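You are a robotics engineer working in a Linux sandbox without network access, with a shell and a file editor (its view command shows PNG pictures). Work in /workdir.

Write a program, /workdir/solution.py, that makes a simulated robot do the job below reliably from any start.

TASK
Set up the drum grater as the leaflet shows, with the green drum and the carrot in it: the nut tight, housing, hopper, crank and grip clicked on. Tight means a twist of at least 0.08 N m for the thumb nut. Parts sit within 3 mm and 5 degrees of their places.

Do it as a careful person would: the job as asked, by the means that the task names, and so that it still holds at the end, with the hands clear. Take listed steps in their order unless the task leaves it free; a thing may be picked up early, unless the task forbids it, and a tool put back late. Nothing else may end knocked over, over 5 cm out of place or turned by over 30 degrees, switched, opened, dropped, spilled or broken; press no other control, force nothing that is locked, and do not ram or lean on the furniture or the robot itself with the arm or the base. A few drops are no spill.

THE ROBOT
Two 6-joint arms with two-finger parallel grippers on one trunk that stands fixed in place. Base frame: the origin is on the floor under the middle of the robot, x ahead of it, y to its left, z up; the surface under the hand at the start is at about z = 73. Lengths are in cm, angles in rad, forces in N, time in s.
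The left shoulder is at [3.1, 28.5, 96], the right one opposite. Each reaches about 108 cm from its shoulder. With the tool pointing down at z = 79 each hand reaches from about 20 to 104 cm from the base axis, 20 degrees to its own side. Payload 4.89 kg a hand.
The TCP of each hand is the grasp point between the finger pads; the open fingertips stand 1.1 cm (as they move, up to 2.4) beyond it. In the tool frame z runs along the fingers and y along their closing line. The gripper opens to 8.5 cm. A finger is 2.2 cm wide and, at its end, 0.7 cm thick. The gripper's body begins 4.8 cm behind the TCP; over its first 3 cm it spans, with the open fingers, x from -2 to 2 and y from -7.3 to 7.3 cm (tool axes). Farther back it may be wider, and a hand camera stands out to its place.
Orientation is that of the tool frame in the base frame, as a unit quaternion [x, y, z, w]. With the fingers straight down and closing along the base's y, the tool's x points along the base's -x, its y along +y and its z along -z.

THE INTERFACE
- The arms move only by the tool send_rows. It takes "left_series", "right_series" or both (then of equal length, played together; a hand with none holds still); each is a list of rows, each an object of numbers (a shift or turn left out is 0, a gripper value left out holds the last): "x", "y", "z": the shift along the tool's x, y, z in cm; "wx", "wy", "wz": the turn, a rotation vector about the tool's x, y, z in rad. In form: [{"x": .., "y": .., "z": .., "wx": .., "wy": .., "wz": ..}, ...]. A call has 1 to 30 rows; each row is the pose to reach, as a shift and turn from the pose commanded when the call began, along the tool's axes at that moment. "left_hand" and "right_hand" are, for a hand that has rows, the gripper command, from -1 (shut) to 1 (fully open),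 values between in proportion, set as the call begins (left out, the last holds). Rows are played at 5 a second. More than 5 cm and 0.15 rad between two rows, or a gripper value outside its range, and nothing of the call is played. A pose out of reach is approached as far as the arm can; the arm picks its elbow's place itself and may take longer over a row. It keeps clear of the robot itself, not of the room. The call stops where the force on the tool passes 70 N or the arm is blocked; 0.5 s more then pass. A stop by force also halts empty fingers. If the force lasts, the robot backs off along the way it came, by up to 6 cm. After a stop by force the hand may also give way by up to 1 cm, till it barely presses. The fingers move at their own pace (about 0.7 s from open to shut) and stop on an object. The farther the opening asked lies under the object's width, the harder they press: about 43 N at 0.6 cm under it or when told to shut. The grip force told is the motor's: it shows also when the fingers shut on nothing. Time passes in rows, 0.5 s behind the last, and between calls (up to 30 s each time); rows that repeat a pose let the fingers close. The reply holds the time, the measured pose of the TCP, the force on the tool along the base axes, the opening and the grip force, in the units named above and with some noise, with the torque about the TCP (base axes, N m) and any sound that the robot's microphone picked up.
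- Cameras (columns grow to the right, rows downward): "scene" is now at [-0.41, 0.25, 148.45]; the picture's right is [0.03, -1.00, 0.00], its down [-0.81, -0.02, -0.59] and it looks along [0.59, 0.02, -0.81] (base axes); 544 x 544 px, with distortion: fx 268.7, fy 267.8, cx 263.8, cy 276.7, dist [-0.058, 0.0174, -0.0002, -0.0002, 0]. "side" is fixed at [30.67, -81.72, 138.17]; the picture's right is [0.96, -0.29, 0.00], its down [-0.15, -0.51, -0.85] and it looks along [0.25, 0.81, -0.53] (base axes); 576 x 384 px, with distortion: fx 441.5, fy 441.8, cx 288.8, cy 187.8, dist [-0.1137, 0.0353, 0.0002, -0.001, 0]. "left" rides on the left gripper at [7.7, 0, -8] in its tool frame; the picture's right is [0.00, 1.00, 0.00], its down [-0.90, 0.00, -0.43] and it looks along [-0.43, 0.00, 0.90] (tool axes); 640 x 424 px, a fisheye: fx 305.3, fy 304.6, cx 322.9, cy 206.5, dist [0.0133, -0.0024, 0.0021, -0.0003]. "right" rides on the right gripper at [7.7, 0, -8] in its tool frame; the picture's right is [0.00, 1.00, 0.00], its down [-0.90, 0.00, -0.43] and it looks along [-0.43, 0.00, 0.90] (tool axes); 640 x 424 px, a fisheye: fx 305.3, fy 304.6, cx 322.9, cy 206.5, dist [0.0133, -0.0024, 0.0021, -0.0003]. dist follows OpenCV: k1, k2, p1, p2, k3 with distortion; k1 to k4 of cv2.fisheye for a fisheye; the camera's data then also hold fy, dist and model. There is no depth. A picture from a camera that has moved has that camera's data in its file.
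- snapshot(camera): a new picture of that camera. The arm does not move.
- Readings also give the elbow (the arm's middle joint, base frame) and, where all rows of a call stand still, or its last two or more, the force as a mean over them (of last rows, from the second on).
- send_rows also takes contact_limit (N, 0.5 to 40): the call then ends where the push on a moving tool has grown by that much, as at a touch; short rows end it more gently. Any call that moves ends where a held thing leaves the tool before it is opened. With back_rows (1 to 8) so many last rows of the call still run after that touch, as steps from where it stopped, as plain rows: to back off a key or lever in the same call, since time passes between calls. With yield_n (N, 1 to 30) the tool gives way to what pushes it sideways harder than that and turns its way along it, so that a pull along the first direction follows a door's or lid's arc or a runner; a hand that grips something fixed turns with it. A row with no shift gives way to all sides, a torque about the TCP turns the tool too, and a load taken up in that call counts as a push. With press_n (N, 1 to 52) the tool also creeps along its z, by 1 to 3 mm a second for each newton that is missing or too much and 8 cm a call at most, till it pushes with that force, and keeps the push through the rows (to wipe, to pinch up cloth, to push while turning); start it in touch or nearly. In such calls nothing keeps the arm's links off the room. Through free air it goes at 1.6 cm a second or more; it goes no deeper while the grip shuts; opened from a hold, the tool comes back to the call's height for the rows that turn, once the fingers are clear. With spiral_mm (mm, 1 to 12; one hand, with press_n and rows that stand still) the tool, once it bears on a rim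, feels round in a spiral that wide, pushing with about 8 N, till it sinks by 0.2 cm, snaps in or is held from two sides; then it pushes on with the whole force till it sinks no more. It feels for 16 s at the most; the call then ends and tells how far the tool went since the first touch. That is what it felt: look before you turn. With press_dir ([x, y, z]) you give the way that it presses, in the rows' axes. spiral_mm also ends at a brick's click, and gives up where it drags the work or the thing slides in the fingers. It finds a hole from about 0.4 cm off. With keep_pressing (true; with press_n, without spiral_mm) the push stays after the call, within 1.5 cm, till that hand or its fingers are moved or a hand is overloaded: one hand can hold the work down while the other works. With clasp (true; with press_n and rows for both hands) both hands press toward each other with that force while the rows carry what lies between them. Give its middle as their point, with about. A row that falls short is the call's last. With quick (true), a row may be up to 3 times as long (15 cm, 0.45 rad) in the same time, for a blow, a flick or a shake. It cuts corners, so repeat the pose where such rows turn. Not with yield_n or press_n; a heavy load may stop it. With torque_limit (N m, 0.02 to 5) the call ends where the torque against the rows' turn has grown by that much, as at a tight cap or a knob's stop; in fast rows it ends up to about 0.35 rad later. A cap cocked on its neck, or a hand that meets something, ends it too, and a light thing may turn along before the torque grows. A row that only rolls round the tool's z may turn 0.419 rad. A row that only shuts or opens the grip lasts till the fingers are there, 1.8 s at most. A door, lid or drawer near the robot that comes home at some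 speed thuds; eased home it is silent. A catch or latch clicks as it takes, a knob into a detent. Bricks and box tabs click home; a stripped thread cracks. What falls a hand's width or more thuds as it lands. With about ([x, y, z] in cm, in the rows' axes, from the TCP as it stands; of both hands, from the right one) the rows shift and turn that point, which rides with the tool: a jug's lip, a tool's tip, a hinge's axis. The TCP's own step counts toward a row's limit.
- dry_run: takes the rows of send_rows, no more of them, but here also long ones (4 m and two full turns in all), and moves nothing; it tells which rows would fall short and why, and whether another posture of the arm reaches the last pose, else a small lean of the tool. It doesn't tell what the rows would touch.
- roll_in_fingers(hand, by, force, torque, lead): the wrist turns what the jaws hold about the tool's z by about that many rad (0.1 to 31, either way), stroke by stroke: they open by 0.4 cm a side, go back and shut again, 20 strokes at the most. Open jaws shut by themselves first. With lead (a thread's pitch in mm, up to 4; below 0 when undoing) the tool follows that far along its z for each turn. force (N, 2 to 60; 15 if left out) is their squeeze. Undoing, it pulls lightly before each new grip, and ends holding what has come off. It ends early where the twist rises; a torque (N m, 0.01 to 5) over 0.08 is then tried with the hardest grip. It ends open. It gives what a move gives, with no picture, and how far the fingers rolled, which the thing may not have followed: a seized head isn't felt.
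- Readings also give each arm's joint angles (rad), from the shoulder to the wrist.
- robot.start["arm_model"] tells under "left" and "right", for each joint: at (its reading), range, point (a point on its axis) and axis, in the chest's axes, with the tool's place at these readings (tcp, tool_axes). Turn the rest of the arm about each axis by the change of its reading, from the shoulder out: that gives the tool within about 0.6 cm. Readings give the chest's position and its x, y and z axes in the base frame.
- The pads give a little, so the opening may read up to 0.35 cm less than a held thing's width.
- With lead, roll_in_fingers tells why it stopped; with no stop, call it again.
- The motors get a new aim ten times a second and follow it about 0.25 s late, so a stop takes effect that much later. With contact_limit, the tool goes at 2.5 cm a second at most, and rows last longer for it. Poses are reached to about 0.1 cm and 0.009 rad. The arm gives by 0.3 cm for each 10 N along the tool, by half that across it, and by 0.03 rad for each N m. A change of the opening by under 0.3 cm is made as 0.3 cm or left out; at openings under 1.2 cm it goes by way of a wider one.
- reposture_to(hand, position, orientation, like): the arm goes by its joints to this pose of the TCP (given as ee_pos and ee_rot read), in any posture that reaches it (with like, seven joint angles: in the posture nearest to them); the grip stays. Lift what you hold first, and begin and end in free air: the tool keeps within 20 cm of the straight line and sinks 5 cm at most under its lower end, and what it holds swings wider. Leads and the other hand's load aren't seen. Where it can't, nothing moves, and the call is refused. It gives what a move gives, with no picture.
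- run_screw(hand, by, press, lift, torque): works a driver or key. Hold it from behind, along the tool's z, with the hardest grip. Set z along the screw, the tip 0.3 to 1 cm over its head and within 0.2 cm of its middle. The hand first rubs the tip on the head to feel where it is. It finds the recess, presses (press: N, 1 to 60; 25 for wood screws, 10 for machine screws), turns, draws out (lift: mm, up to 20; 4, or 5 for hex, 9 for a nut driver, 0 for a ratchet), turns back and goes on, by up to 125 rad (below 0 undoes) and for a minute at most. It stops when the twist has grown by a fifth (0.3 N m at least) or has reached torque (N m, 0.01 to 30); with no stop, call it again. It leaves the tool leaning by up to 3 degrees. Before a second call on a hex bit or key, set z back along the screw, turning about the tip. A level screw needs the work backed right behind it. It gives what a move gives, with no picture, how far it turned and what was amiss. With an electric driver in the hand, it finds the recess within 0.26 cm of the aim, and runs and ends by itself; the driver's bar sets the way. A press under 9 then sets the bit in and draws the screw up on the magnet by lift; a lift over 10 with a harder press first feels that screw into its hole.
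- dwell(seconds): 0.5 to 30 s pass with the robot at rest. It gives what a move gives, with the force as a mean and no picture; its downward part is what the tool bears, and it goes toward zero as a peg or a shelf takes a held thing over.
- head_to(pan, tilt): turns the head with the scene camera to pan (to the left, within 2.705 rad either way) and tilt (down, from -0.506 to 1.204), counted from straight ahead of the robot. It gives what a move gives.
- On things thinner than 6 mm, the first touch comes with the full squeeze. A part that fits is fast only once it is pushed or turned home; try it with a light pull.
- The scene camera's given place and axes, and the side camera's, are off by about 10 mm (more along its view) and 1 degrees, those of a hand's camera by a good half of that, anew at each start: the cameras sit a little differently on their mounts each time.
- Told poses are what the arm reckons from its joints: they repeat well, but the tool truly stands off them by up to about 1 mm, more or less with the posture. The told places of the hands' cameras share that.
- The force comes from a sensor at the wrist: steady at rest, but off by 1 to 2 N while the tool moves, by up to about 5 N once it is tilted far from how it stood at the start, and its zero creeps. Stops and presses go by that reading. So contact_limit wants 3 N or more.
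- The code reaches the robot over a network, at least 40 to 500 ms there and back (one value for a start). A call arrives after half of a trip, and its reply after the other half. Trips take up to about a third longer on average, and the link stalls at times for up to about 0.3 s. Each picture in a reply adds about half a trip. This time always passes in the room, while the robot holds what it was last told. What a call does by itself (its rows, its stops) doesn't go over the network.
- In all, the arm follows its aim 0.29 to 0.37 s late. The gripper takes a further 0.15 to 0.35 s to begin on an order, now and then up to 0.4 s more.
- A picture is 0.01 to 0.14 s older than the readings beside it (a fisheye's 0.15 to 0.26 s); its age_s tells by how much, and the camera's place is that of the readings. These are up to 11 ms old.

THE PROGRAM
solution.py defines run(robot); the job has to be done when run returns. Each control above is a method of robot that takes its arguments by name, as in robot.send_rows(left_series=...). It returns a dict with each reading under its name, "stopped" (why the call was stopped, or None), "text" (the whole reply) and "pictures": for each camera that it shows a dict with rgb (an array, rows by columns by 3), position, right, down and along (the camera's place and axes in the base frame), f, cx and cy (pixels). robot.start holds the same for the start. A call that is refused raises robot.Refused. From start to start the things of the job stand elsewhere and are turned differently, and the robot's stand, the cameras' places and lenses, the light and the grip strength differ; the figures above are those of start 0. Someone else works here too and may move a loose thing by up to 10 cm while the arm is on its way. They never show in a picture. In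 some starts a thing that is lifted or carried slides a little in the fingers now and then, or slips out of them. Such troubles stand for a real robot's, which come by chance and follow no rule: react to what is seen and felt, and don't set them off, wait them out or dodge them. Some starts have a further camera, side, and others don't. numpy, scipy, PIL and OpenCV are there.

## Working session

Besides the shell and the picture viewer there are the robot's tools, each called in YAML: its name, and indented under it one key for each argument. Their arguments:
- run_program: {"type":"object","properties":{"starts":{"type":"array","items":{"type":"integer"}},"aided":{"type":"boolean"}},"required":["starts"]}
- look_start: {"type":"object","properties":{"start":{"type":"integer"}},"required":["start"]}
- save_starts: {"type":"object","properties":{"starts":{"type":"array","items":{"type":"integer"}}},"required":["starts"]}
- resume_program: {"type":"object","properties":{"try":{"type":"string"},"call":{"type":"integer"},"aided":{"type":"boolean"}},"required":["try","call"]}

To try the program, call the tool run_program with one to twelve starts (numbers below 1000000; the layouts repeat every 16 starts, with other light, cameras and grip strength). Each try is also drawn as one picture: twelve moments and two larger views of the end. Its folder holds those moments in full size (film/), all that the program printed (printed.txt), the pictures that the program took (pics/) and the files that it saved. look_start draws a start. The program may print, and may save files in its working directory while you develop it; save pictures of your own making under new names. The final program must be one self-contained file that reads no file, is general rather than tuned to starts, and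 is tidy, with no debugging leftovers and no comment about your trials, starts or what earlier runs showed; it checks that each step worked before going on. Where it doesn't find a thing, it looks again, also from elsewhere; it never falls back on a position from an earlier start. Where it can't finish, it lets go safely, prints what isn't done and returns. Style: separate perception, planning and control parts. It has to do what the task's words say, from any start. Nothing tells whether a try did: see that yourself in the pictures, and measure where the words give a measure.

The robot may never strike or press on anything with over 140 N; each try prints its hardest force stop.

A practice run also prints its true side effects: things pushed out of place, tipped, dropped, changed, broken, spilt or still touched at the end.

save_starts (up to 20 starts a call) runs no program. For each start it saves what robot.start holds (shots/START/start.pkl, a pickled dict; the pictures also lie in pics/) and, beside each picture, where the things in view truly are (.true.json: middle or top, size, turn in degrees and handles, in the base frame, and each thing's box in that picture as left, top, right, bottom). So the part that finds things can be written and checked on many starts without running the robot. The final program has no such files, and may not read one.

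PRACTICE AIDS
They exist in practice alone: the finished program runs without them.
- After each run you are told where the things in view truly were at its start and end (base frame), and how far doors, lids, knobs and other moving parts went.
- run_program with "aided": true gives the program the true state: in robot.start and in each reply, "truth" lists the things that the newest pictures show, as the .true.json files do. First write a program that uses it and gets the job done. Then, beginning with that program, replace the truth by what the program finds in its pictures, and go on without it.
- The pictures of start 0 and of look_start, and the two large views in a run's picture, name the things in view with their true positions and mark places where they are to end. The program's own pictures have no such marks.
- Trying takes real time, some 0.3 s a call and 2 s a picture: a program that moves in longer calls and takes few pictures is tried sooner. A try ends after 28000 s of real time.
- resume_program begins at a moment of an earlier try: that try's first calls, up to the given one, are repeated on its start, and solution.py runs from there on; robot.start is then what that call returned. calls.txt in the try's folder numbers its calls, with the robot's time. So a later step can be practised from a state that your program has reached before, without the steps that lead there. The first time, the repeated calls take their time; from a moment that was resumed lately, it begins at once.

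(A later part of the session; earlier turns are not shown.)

View /tmp/s.png

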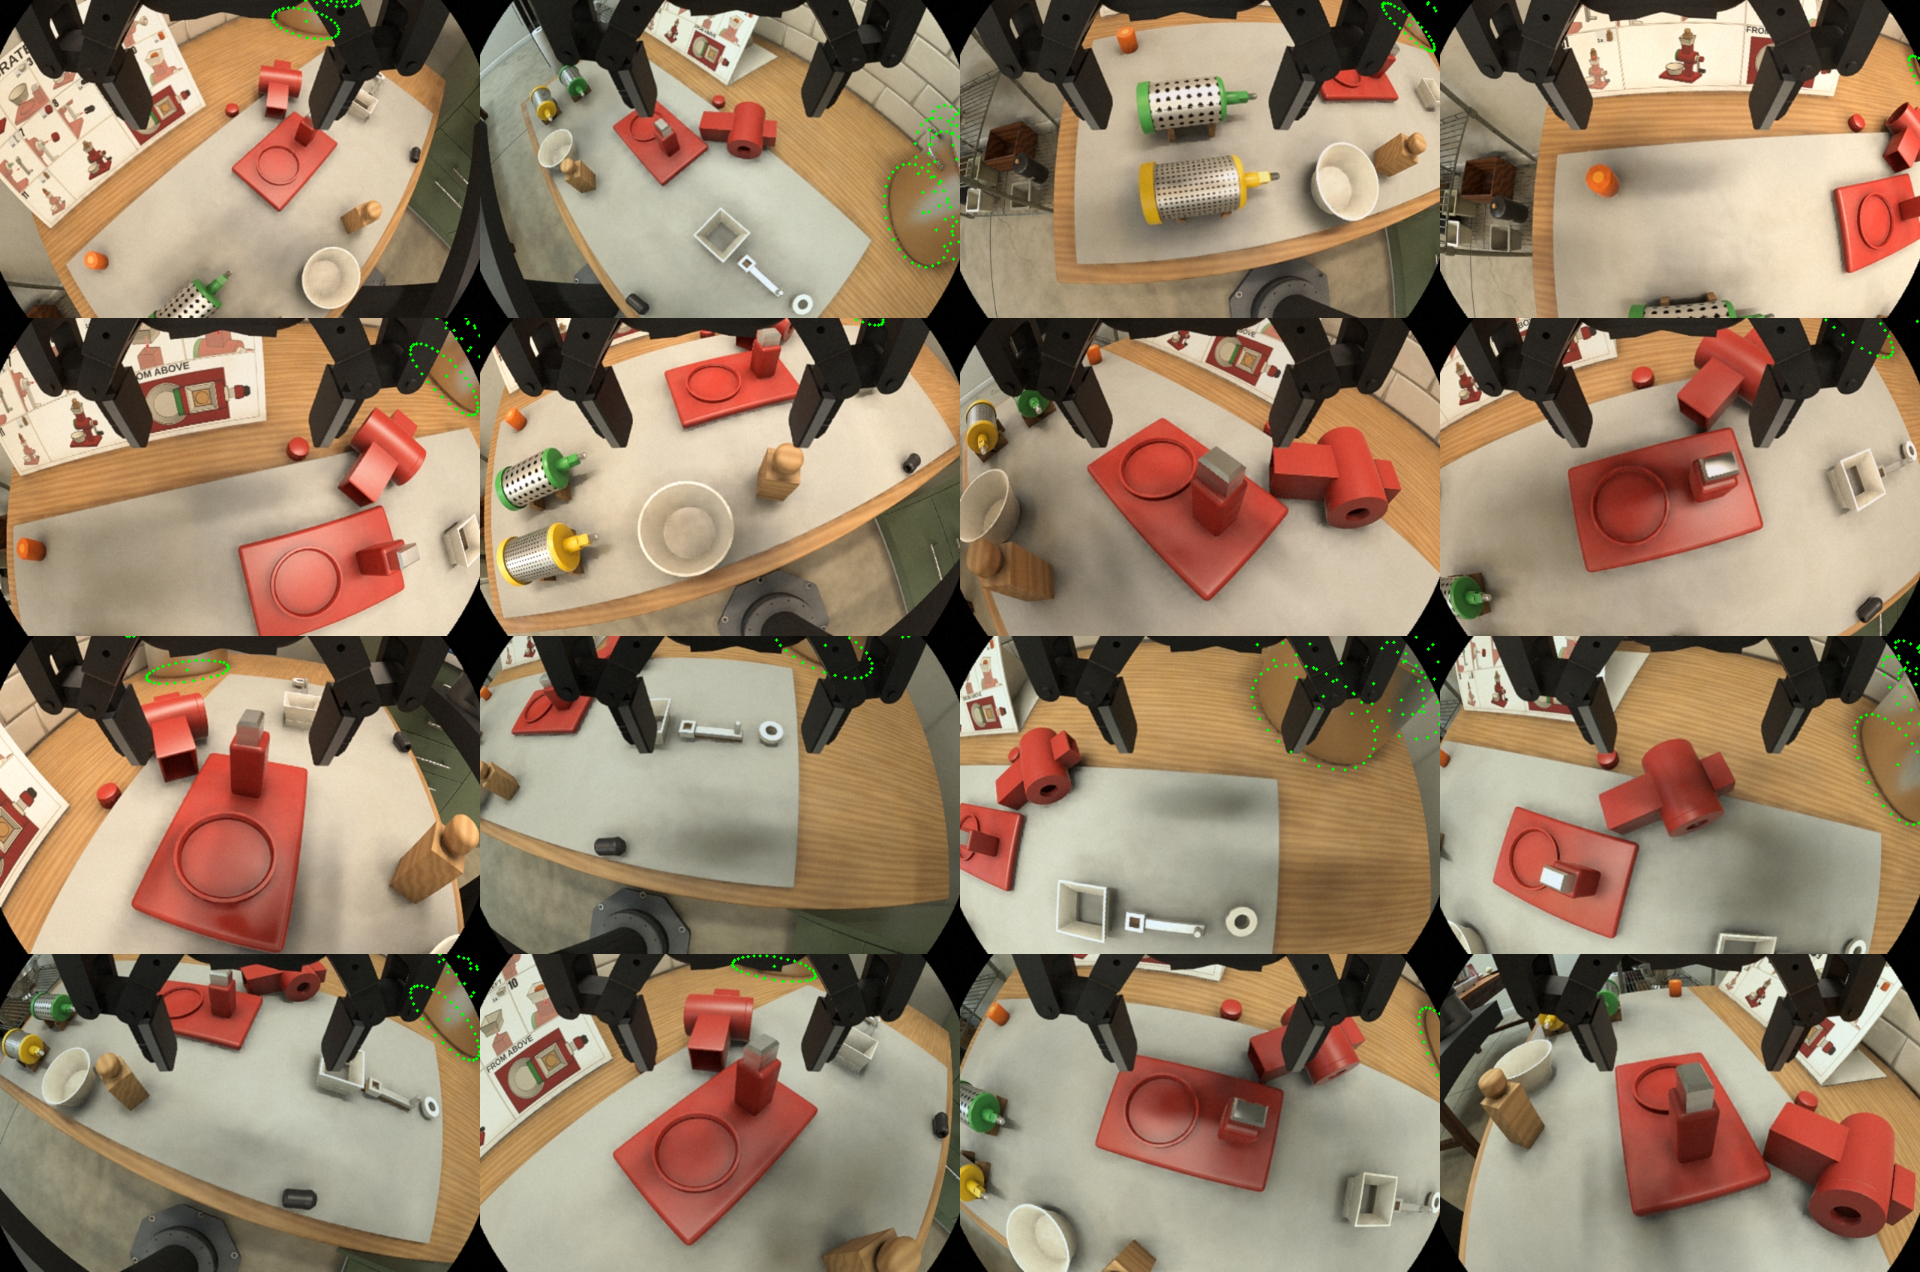

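```bash
cd /workdir; ls; ls src dev; wc -l src/*.py
```

```text
__pycache__
dev
pics
runs
shots
solution.py
src
start0
tab.py
dev:
TEXT
base0.py
base1.py
build.sh
cal0.pkl
cal1.pkl
cal11.pkl
cal12.pkl
cal13.pkl
cal14.pkl
cal15.pkl
cal2.pkl
cal3.pkl
cal4.pkl
cal5.pkl
cal6.pkl
cal8.pkl
inv0.pkl
inv1.pkl
inv11.pkl
inv12.pkl
inv13.pkl
inv14.pkl
inv15.pkl
inv2.pkl
inv3.pkl
inv4.pkl
inv5.pkl
inv6.pkl
inv8.pkl
lib.py
log.sh
m1.py
m2.py
m3.py
m4.py
measure.pkl
measure.py
measure2.pkl
measure3.pkl
mk.sh
mont.py
part.sh
run_dev.py
run_survey.py
shapes_param.py
sub.py
sum.sh
sv.py
t1.py
t10.py
t11.py
t12.py
t2.py
t3.py
t4.py
t5.py
t6.py
t7.py
t8.py
t9.py

src:
00_head.py
10_solid.py
12_parts.py
20_view.py
24_fit.py
40_kin.py
42_world.py
44_grasp.py
46_transfer.py
50_find.py
60_control.py
70_survey.py
80_work.py
90_job.py
    81 src/00_head.py
   146 src/10_solid.py
   131 src/12_parts.py
   172 src/20_view.py
   221 src/24_fit.py
    73 src/40_kin.py
   305 src/42_world.py
    90 src/44_grasp.py
   341 src/46_transfer.py
   151 src/50_find.py
   189 src/60_control.py
   318 src/70_survey.py
   527 src/80_work.py
    81 src/90_job.py
  2826 total
```

```bash
cd /workdir; cat src/70_survey.py; cat src/50_find.py
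```

```text
PLAY = {   # how far a fitted part may be off its seat: along its axes, and about them
    'housing': (0.05, 0.004),
    'drum': ((0.06, 0.06, 0.04), (0.01, 0.01, 0.1)),
    'crank': ((0.04, 0.04, 0.08), (0.008, 0.008, 0.2)),
}


class Scout:
    """Moves the cameras and tells the world what they find."""

    def __init__(self, body):
        self.body, self.world = body, body.world
        self.views = []
        self.last_seen = {}   # by name, near which point a part got lost
        self.unconfirmed = {}   # by name, where a search has found a part that has not yet been seen from nearby
        self.refuted = {name: [] for name in SEATS}
        self.vain_searches = dict.fromkeys(SEATS, 0)
        self.gripped = {}   # by hand, how its part lay in the fingers when they shut or when it last slid
        self.usual_fit = {}   # by hand, how good a fit its own camera gives of that

    def look(self, hand, point, distance, heading, slant):
        """A picture of a point from about this side and this far, or None if the camera cannot get there."""
        world = self.world
        wishes = sorted(itertools.product((0, 12, -12, 25, -25, 45, -45, 70, -70), (0, 8, -8, 16, 26), (0, 3, 7, 12), (0, 40, -40, 90, -90)),
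                        key=lambda w: abs(w[0]) / 25 + abs(w[1]) / 10 + w[2] / 4 + abs(w[3]) / 50)
        tools = np.array([camera_at(point, slanted(heading + h * DEG, slant + s * DEG), distance + d, r * DEG) for h, s, d, r in wishes])
        q = world.arms[hand].solve(tools)
        space = Space(world, hand)
        usable = [i for i in np.nonzero(strain(q) < 0.9)[0][:250]]
        tries = 0
        for i in usable:
            if tries < 4 and space.clearance(q[i], world.gaps[hand], world.held[hand])[0] > 1.5:
                tries += 1
                try:
                    self.body.travel(hand, tools[i])
                except Setback as setback:
                    if str(setback) != 'no free path':
                        raise
                    continue
                return self.body.picture(hand)
        return None

    def heading_from(self, hand, point):
        arm = self.world.arms[hand]
        x, y, _ = point - arm.base * arm.mirror
        return np.arctan2(y, x)

    def find_stand(self):
        """Finds the stand from afar."""
        body, world = self.body, self.world
        for hand in HANDS:
            body.park(hand)
        views = []
        for x, y in ((62, 10), (75, 22), (50, 25), (68, -5)):
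            for hand, side in zip(HANDS, (1, -1)):
                point = np.array([x, y * side, world.level])
                views += filter(None, [self.look(hand, point, 40, -0.8 * side, 28 * DEG)])
            fit, T = locate_stand(views, world.level)
            if fit > (0.65 if len(views) <= 2 else SURE):
                break
        else:
            raise Setback('the stand is not to be seen')
        world.board = world.poses['stand'] = T
        for view in views:
            view.balance(board_points(world.board))
        self.views = views

    def survey(self):
        """Pictures of the whole work place, and close ones of the stand, which set the cameras' mounts right."""
        body, world = self.body, self.world
        world.poses['pot'] = world.stand @ shift(48, 29, -BOARD_THICK)
        world.poses['leaflet'] = world.stand @ shift(-25, 16, -BOARD_THICK)
        ahead = np.arctan2(world.stand[1, 1], world.stand[0, 1])
        close = []
        for hand, side in zip(HANDS, (-1, 1)):
            body.park(other(hand))
            for x, y in ((31, -13), (31, 10), (10, 12), (10, -14)):
                point = carry(world.stand, np.array([x * side - 2.0, y, 0]))
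                heading = (ahead + self.heading_from(hand, point)) / 2
                self.views += filter(None, [self.look(hand, point, 27, heading, 20 * DEG)])
            point = carry(world.stand, np.array([-3.0, 0, 3]))
            for around, slant, distance in ((-45, 35, 20), (15, 12, 21), (75, 42, 19)):
                close += filter(None, [self.look(hand, point, distance, ahead + side * around * DEG, slant * DEG)])
        self.views += close
        stand = refine(SHAPES['stand'], world.stand, self.views[:2] + close, ROUGH, UPRIGHT, calibrate=True)
        world.board = world.poses['stand'] = refine(SHAPES['stand'], stand, self.views, FINE, UPRIGHT, calibrate=True)
        world.level = world.board[2, 3]

    def take_stock(self):
        """Finds the leaflet and all loose parts."""
        world = self.world
        fit, T = locate_leaflet(world, self.views)
        if fit > LIKELY:
            world.poses['leaflet'] = T
        for name in LOOSE_PARTS:
            fit, T = locate(world, name, self.views, work_spots(world))
            if fit > LIKELY:
                world.poses[name] = T
                if name in RESTING_ON:
                    world.poses[name.split()[-1] + ' rack:' + name] = rack_under(world, name)

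    def lose(self, name):
        """Notes that a part is not where it was thought to be."""
        T = self.world.poses.pop(name)
        if name in self.unconfirmed:
            self.refuted[name].append(self.unconfirmed.pop(name))
        else:
            self.last_seen[name] = carry(T, SHAPES[name].centre)

    def hunt(self, name):
        """Searches for a part in new pictures: near where it was last, then everywhere."""
        world, seat, vain = self.world, SEATS[name], self.vain_searches[name]
        if vain > 2:
            raise Setback(f'the {name} is lost')
        rounds = [[carry(world.board, np.array([x, y, 0.0])) for x in xs for y in ys]
                  for xs, ys in (((-33, -12, 8, 29), (-13, 11)), ((-45, -22, -2, 18, 38), (-20, 16)))]
        if name in self.last_seen:
            rounds.insert(0, [self.last_seen[name] + np.array([x, y, 0]) for x, y in ((-5, 6), (-5, -6), (6, 0))])
        near_seat = np.linalg.norm(self.last_seen.get(name, np.inf) - seat.home(world)[:3, 3]) < 12
        in_seat = [shift(-seat.way(world) * d) @ seat.home(world) for d in np.linspace(0, seat.lead + seat.drop, 4)]
        if near_seat:
            views = self.look_at_seat(name, 20 * DEG)
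            self.measure_base(name, views)
            fit, T = settle(name, in_seat, views, world.blockers(name))[0]
            if fit > LIKELY and seat.begun(world, T):
                world.poses[name] = T
                return
        for n, points in enumerate(rounds):
            views = []
            for point in points:
                hand = self.free_hand(point)
                point = np.array([*point[:2], world.level])
                heading = self.heading_from(hand, point) + 0.5 * (n % 2) - 0.5 * vain
                views += filter(None, [self.look(hand, point, 27, heading, (15 + 10 * vain) * DEG)])
            fit, T = locate(world, name, views, work_spots(world, points, 20), guesses=in_seat, refuted=self.refuted[name])
            if fit > SURE or fit > LIKELY and (n or vain):
                world.poses[name] = T
                if not seat.begun(world, T):
                    self.unconfirmed[name] = T
                return
        self.vain_searches[name], self.refuted[name] = vain + 1, []
        raise Setback(f'the {name} is not to be seen')

    def free_hand(self, point):
        """The free hand nearest to a point; the other one makes way."""
        hand = min((h for h in HANDS if not self.world.busy(h)), key=lambda h: point[1] * self.world.arms[h].mirror[1])
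        self.body.park(other(hand))
        return hand

    def examine(self, hand, name):
        """Measures a loose part from nearby; gives the pictures."""
        world, shape = self.world, SHAPES[name]
        T = world.poses[name]
        middle = carry(T, shape.centre)
        heading = self.heading_from(hand, middle)
        self.body.park(other(hand))
        views = [self.look(hand, middle, 15 + 0.6 * shape.radius, heading + side * 50 * DEG, 32 * DEG) for side in (-1, 1)]
        views = [view for view in views if view]
        if not views:
            raise Setback(f'no camera gets near the {name}')
        fit, found = locate(world, name, views, [middle[:2]], 3.0, [T, T @ turn(X * np.pi, shape.centre)])
        if fit < LIKELY:
            self.lose(name)
            raise Setback(f'the {name} was moved')
        self.unconfirmed.pop(name, None)
        found = min(ends_swapped(name, found), key=lambda P: angle_between(P[:3, 2], T[:3, 2]))
        world.poses[name] = measure_lying(world, name, found, views)
        return views

    def review(self, name, views):
        """Looks whether the loose parts round one of them are still in their places; tells whether any was moved."""
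        world, moved = self.world, False
        for neighbour in LOOSE_PARTS:
            T = world.poses.get(neighbour)
            if T is None or neighbour == name or neighbour in world.fitted or apart(T, world.poses[name])[0] > 20:
                continue
            centre = SHAPES[neighbour].centre
            if best_views(views, carry(T, centre), 1) and settle(neighbour, [T], views, world.blockers(neighbour))[0][0] < 0.25:
                fit, found = locate(world, neighbour, views, work_spots(world, [T[:3, 3]], 14))
                if fit > SURE and len(best_views(views, carry(found, centre), 2)) == 2:
                    world.poses[neighbour], moved = found, True
        return moved

    def confirm(self, name, views):
        """Checks by the last of some views that a loose part is still in its place, and measures it by all."""
        world, shape = self.world, SHAPES[name]
        T = world.poses[name]
        blockers = in_the_way(world.blockers(name), views, carry(T, shape.centre), shape.radius)
        seen = refine(shape, T, views[-1:], FINE, stiffness(0.1, 0.02), blockers)
        if quality(shape, seen, views[-1:], blockers) < 0.3 or not alike(name, T, seen, 0.35, 8 * DEG):
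            raise Setback(f'the {name} was moved')
        world.poses[name] = measure_lying(world, name, T, views)

    def fit_held(self, hand, views, start, shifts, turns):
        """(quality, pose) of a held part near a pose, within spreads across, along the closing line, and along the sight."""
        world = self.world
        name, tool = world.held[hand][0], self.body.tool(hand)
        blockers = in_the_way(world.blockers(name), views, tool[:3, 3], SHAPES[name].radius)
        if len(views) > 1:
            blockers.append((gripper_shape(round(world.gaps[hand], 1)), tool))
        pads = carry(tool, Z * 1.5)
        prior = stiffness(shifts, turns, axes(pads - views[0].camera[:3, 3], tool[:3, 0]))
        T = refine(SHAPES[name], start, views, COARSE, prior, blockers, pivot=carry(inverse(start), pads))
        return quality(SHAPES[name], T, views, blockers), T

    def fit_unslid(self, hand, views):
        return self.fit_held(hand, views, self.body.tool(hand) @ self.gripped[hand],
                             (0.08, 0.05, 0.025 * len(views)), (0.008, 0.015, 0.012))

    def fit_slid(self, hand, views):
        tool, name = self.body.tool(hand), self.world.held[hand][0]
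        guesses = [tool @ self.gripped[hand]] + slid_candidates(name, tool, self.gripped[hand], self.world.gaps[hand], views)
        return max((self.fit_held(hand, views, T, (0.4, 0.1, 0.4), (0.05, 0.3, 0.05)) for T in guesses), key=lambda r: r[0])

    def follow_held(self, hand, views):
        """Measures how the part lies in the fingers; tells whether that is still about as it was."""
        name, tool = self.world.held[hand][0], self.body.tool(hand)
        expected = tool @ self.gripped[hand]
        fit, T = self.fit_unslid(hand, views)
        if fit < self.usual_fit[hand] - 0.1 or not alike(name, expected, T, 0.2, 3 * DEG):
            best = self.fit_slid(hand, views)
            fit, T = best if best[0] > fit + 0.08 else (fit, T)
        self.world.held[hand] = name, inverse(tool) @ T
        return fit > 0.3 and alike(name, expected, T, 0.45, 6 * DEG)

    def find_held(self, hand):
        """Finds out with both hands' cameras how a part lies in the fingers; tells whether it was seen there."""
        body, world = self.body, self.world
        name = world.held[hand][0]
        body.park(other(hand))
        tools = showing_poses(world, hand)
        q = world.arms[hand].solve(tools)
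        body.travel(hand, tools[np.nanargmin(strain(q) + 0.2 * np.abs(q - world.joints[hand]).sum(axis=1))], margin=2.4)
        middle = carry(world.where(name), SHAPES[name].centre)
        views = list(filter(None, [self.look(other(hand), middle, 16 + SHAPES[name].radius, FACING[other(hand)], 65 * DEG)]))
        views.insert(0, body.picture(hand))
        unslid, slid = self.fit_unslid(hand, views), self.fit_slid(hand, views)
        fit, T = slid if slid[0] > unslid[0] + 0.03 else unslid
        self.gripped[hand] = inverse(body.tool(hand)) @ T
        self.usual_fit[hand] = self.fit_unslid(hand, views[:1])[0]
        world.held[hand] = name, self.gripped[hand]
        return fit > LIKELY

    def measure_stand(self, views):
        """Measures the stand anew, which a push may have shifted; gives the quality of the fit."""
        world = self.world
        shape = SHAPES['stand with housing' if 'housing' in world.fitted else 'stand']
        blockers = in_the_way(world.blockers('stand', 'housing') if 'housing' in world.fitted else world.blockers('stand'),
                              views, carry(world.stand, shape.centre), shape.radius)
        T = refine(shape, world.stand, views, COARSE, stiffness((0.15, 0.15, 0.08), (0.001, 0.001, 0.008)), blockers)
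        fit = quality(shape, T, views, blockers)
        if fit < LIKELY + 0.05 and not any(world.held.values()):
            found = relocate_stand(world, shape, views, [] if len(world.fitted) > 1 else blockers)
            fit, T = found if found[0] > max(LIKELY, fit + 0.1) else (fit, T)
        world.move('stand', T)
        return fit

    def check_stand(self):
        """Looks whether the stand is still in its place."""
        point = carry(self.world.stand, np.array([-3.0, 0, 3]))
        hand = self.free_hand(point)
        views = [self.look(hand, point, 28, self.heading_from(hand, point) + side * 30 * DEG, 35 * DEG) for side in (-1, 1)]
        if any(views):
            self.measure_stand([view for view in views if view])

    def measure_fitted(self, name, views, shifts, turns, shortfalls=(0,)):
        """Measures a part that lies within some spreads of its seat, however rolled; gives the quality of the fit."""
        world, shape = self.world, SHAPES[name]
        T, expected, way = world.poses[name], seated_pose(world, name), SEATS[name].way(world)
        blockers = in_the_way(world.blockers(name), views, carry(T, shape.centre), shape.radius)
        fits = [refine(shape, shift(-short * way) @ T, views, COARSE, stiffness(shifts, turns, T[:3, :3]), blockers, expected,
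                       pivot=shape.centre * Z) for short in shortfalls]
        fit, T = max(((quality(shape, T, views, blockers) - 0.1 * short, T) for T, short in zip(fits, shortfalls)), key=lambda r: r[0])
        if fit > 0.2:
            world.move(name, T)
        return fit

    def measure_base(self, name, views):
        """Measures the parts that lead from the stand to a part's seat."""
        base = SEATS[name].base
        if base == 'stand':
            self.measure_stand(views)
        else:
            self.measure_base(base, views)
            self.measure_fitted(base, views, *PLAY[base])

    def look_at_seat(self, name, aside=0.0):
        """Pictures that show how far a part is in its seat."""
        world = self.world
        home = SEATS[name].home(world)
        middle = carry(home, Z * 6.0 if name == 'drum' else SHAPES[name].centre)
        ahead = np.arctan2(world.stand[1, 1], world.stand[0, 1]) + aside
        hand = 'left' if name == 'bowl' else 'right'
        self.body.park(other(hand))
        sides = ((0, 0), (90, 6)) if name == 'carrot' else ((-10, 45), (-70, 45)) if name == 'bowl' else ((10, 55), (70, 55))
        views = [self.look(hand, middle, 17, ahead + around * DEG, slant * DEG) for around, slant in sides]
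        return [view for view in views if view]

    def measure_in_seat(self, name, views):
        """Measures a part that lies in its seat or a little short of it; gives the quality of the fit."""
        self.measure_base(name, views)
        fit = self.measure_fitted(name, views, 0.3, (0.05, 0.05, 0.1), (0, 0.4, 0.8))
        return 1.5 * fit if name == 'drum' else fit   # the housing hides most of the drum

    def standing_proud(self, name, views):
        """Whether the views show a part short of its seat by the way that it goes as it clicks."""
        return self.measure_in_seat(name, views) < 0.3 or SEATS[name].miss(self.world, self.world.poses[name])[0] > 0.12

    def seated(self, name, views):
        """Whether the views show a part in its seat."""
        world = self.world
        fit = self.measure_in_seat(name, views)
        short, aside, tilt = SEATS[name].miss(world, world.poses[name])
        if fit < 0.2:
            self.lose(name)
        return fit > 0.3 and np.hypot(short, aside) < SEATS[name].play and tilt < 0.3 * SEATS[name].play


LOOSE_PARTS = ('housing', 'bowl', 'drum', 'spare drum', 'hopper', 'pusher', 'carrot', 'crank', 'nut', 'grip', 'bush')
CLEAR, SURE, LIKELY = 0.66, 0.55, 0.4   # qualities of a fit
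UPRIGHT = stiffness(3.0, (0.002, 0.002, 1.0))


def ends_swapped(name, T):
    """The poses that a part may as well be said to have: either end of the carrot can be its top."""
    if name != 'carrot':
        return [T]
    return [P for P in (T, T @ turn(X * np.pi, SHAPES[name].centre)) if P[2, 2] > -0.5]


def supported(world, name, points):
    """Whether a part with these points on its skin rests on the table, the board, the stand's plate or its rack."""
    def lowest(margin):
        ground = world.level - BOARD_THICK * (world.off_board(points) > margin) + PLATE_TOP * (world.off_plate(points) < margin)
        return np.percentile(points[:, 2] - ground, 1)

    return lowest(-0.6) > -0.5 and lowest(0.4) < 0.6 + RESTING_ON.get(name, 0)


def plausible(world, name, T, fit):
    """Whether a loose part could lie so: in its seat, or not inside another thing and, unless clearly seen, on the ground."""
    if name in SEATS and SEATS[name].begun(world, T):
        return True
    shape = SHAPES[name]
    points = carry(T, shape.skin)
    if fit < CLEAR and not supported(world, name, points):
        return False
    centre = carry(T, shape.centre)
    if 'leaflet' in world.poses:
        x, y, z = carry(inverse(world.poses['leaflet']), centre)
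        if abs(x) < 21 and y > 0.58 * z - 1.2:
            return False
    for other_shape, where in world.things([name, 'pot', 'leaflet'] + world.racks()):
        local = carry(inverse(where), np.vstack([centre, (points[::7] + centre) / 2]))
        if np.linalg.norm(local[0] - other_shape.centre) < other_shape.radius + shape.radius:
            if np.mean(cKDTree(other_shape.skin).query(local)[0] < 0.45) > 0.25:
                return False
    return True


def work_spots(world, near=None, reach=0.0):
    """The middles of the tiles that cover the board and the table round it, or of those within reach of some points."""
    grid = itertools.product(np.arange(-51, 47, 6.0), np.arange(-24, 29, 6.0), (0,))
    spots = carry(world.board, np.array(list(grid), float))[:, :2]
    if near is None:
        return spots
    return spots[np.linalg.norm(spots[:, None] - np.array(near)[:, :2], axis=2).min(axis=1) < reach]


def locate(world, name, views, spots, tile=6.0, guesses=(), refuted=()):
    """The best (quality, pose) of a loose part around some spots, other than at poses that have proved false."""
    shape = SHAPES[name]
    blockers = world.blockers(name)

    def levels(spot):
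        return world.levels(spot, tile / 2 + 0.7 * shape.radius)

    def ranked(poses):
        results = [(fit, ends_swapped(name, T)[0]) for fit, T in settle(name, poses, views, blockers)]
        return [(fit, T) for fit, T in results
                if plausible(world, name, T, fit) and not any(alike(name, T, false, 2.0, 4.0) for false in refuted)]

    rough = candidates(name, views, spots, tile, levels, count=10)
    found = ranked([*guesses, *rough])
    if not found or found[0][0] < SURE + 0.07:
        places = [carry(T, shape.centre)[:2] for T in [T for _, T in found[:2]] + rough[:4]]
        places = [p for i, p in enumerate(places) if all(np.linalg.norm(p - q) > 2 for q in places[:i])]
        found += ranked(candidates(name, views, places, 5.0, levels, anyhow=True, count=10))
    return max(found, key=lambda r: r[0], default=(0.0, None))


def locate_stand(views, level):
    """The best (quality, pose) of the stand, in views from cameras whose mounts are not yet known."""
    shape, results = SHAPES['stand'], []
    spots = list(itertools.product(range(36, 100, 12), range(-48, 49, 12)))
    for T in candidates('stand', views, spots, 12, lambda spot: [level], count=8):
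        T = refine(shape, T, views, ROUGH, UPRIGHT, calibrate=True)
        results.append((quality(shape, T, views), T))
        for view in views:
            view.mount.error = np.eye(4)
    return max(results, key=lambda r: r[0], default=(0.0, None))


def relocate_stand(world, shape, views, blockers):
    """The best (quality, pose) of the stand after it has been shifted by up to a hand's width."""
    guesses = candidates('stand', views, work_spots(world, [carry(world.stand, SHAPES['stand'].centre)], 14), 6.0,
                         lambda spot: [world.level])
    guesses += [world.stand @ shift(x, y, 0) for x, y in ((0, 0), (-2, 0), (2, 0), (0, -2), (0, 2))]
    fits = [refine(shape, T, views, ROUGH, stiffness((3, 3, 0.08), (0.002, 0.002, 1.0)), blockers)
            for T in guesses if apart(T, world.stand)[1] < 45 * DEG]
    return max(((quality(shape, T, views, blockers), T) for T in fits), key=lambda r: r[0])


def locate_leaflet(world, views):
    shape = SHAPES['leaflet']
    guesses = [world.board @ shift(x, y, -BOARD_THICK) @ turn(Z * a * DEG)
               for x in (-29, -24, -19) for y in (17, 20, 23, 26) for a in (-4, 4)]
    views = [v for v in views if v.shows(v.project(guesses[10][:3, 3] + np.outer(np.arange(-20, 21, 5), world.board[:3, 0]))).sum() > 4]
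    fits = [refine(shape, T, views[:5], (12, 9, 6, 4, 3, 2, 1.5, 1), stiffness((9, 9, 0.1), (0.005, 0.005, 1))) for T in guesses]
    return max(((quality(shape, T, views), T) for T in fits), key=lambda r: r[0])


def measure_lying(world, name, T, views):
    """The exact pose of a loose part. One that is seen to stand about upright is taken to stand level."""
    shape = SHAPES[name]
    blockers = in_the_way(world.blockers(name), views, carry(T, shape.centre), shape.radius)
    T = refine(shape, T, views, FINE, LOOSE, blockers)
    up = T[:3, 2] * np.sign(T[2, 2])
    if angle_between(up, Z) < 4 * DEG:
        T = refine(shape, turn(swing(up, Z), carry(T, shape.centre)) @ T, views, FINE[2:], UPRIGHT, blockers)
    return T


def slid_poses(name, lies, gap):
    """The poses in the tool frame to which a part can slide and turn between the pads while they stay this far apart."""
    skin = carry(lies, SHAPES[name].skin)
    skin = skin[np.abs(skin[:, 1]) < gap / 2 + 1.4]
    skin = skin[::1 + len(skin) // 700]
    steps, tip = np.arange(-3, 3.1, 0.3), fingertip(gap)
    shifts = np.array(list(itertools.product(steps, (0,), steps)))
    poses = []
    for angle in np.arange(-48, 49, 6) * DEG:
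        turned = turn(Y * angle, Z * 1.5)
        x, y, z = (carry(turned, skin) + shifts[:, None]).transpose(2, 0, 1)
        pinched = (np.abs(x) < 1.1) & (z < tip) & (z > tip - 3.8)
        width = y.max(axis=1, where=pinched, initial=-9) - y.min(axis=1, where=pinched, initial=9)
        in_palm = ((np.abs(x) < 1.5) & (np.abs(y) < 2.3) & (z < -4.9)).any(axis=1)
        poses += [shift(s) @ turned @ lies for s in shifts[(np.abs(width - gap) < 0.45) & ~in_palm]]
    return np.reshape(poses, (-1, 4, 4))


def slid_candidates(name, tool, lies, gap, views, count=8):
    """The likeliest poses of a part that has slid in the fingers."""
    shape, kept = SHAPES[name], []
    poses = tool @ slid_poses(name, lies, gap)
    if len(poses):
        scores = search(shape, views, poses[:, :3, :3], poses[:, :3, :3] @ shape.centre + poses[:, :3, 3], np.zeros((1, 3)), 0.3)
        for T in poses[np.argsort(-scores[:, 0])[:40 * count]]:
            if len(kept) < count and not any(alike(name, T, K, 0.55, 13 * DEG) for K in kept):
                kept.append(T)
    return kept


def rack_under(world, name):
    """The pose of the rack that a drum or the crank lies on."""
    T = world.poses[name]
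    return pose(axes(Z, T[:3, 0] if name == 'crank' else np.cross(T[:3, 2], Z)), [*T[:2, 3], world.level])
```

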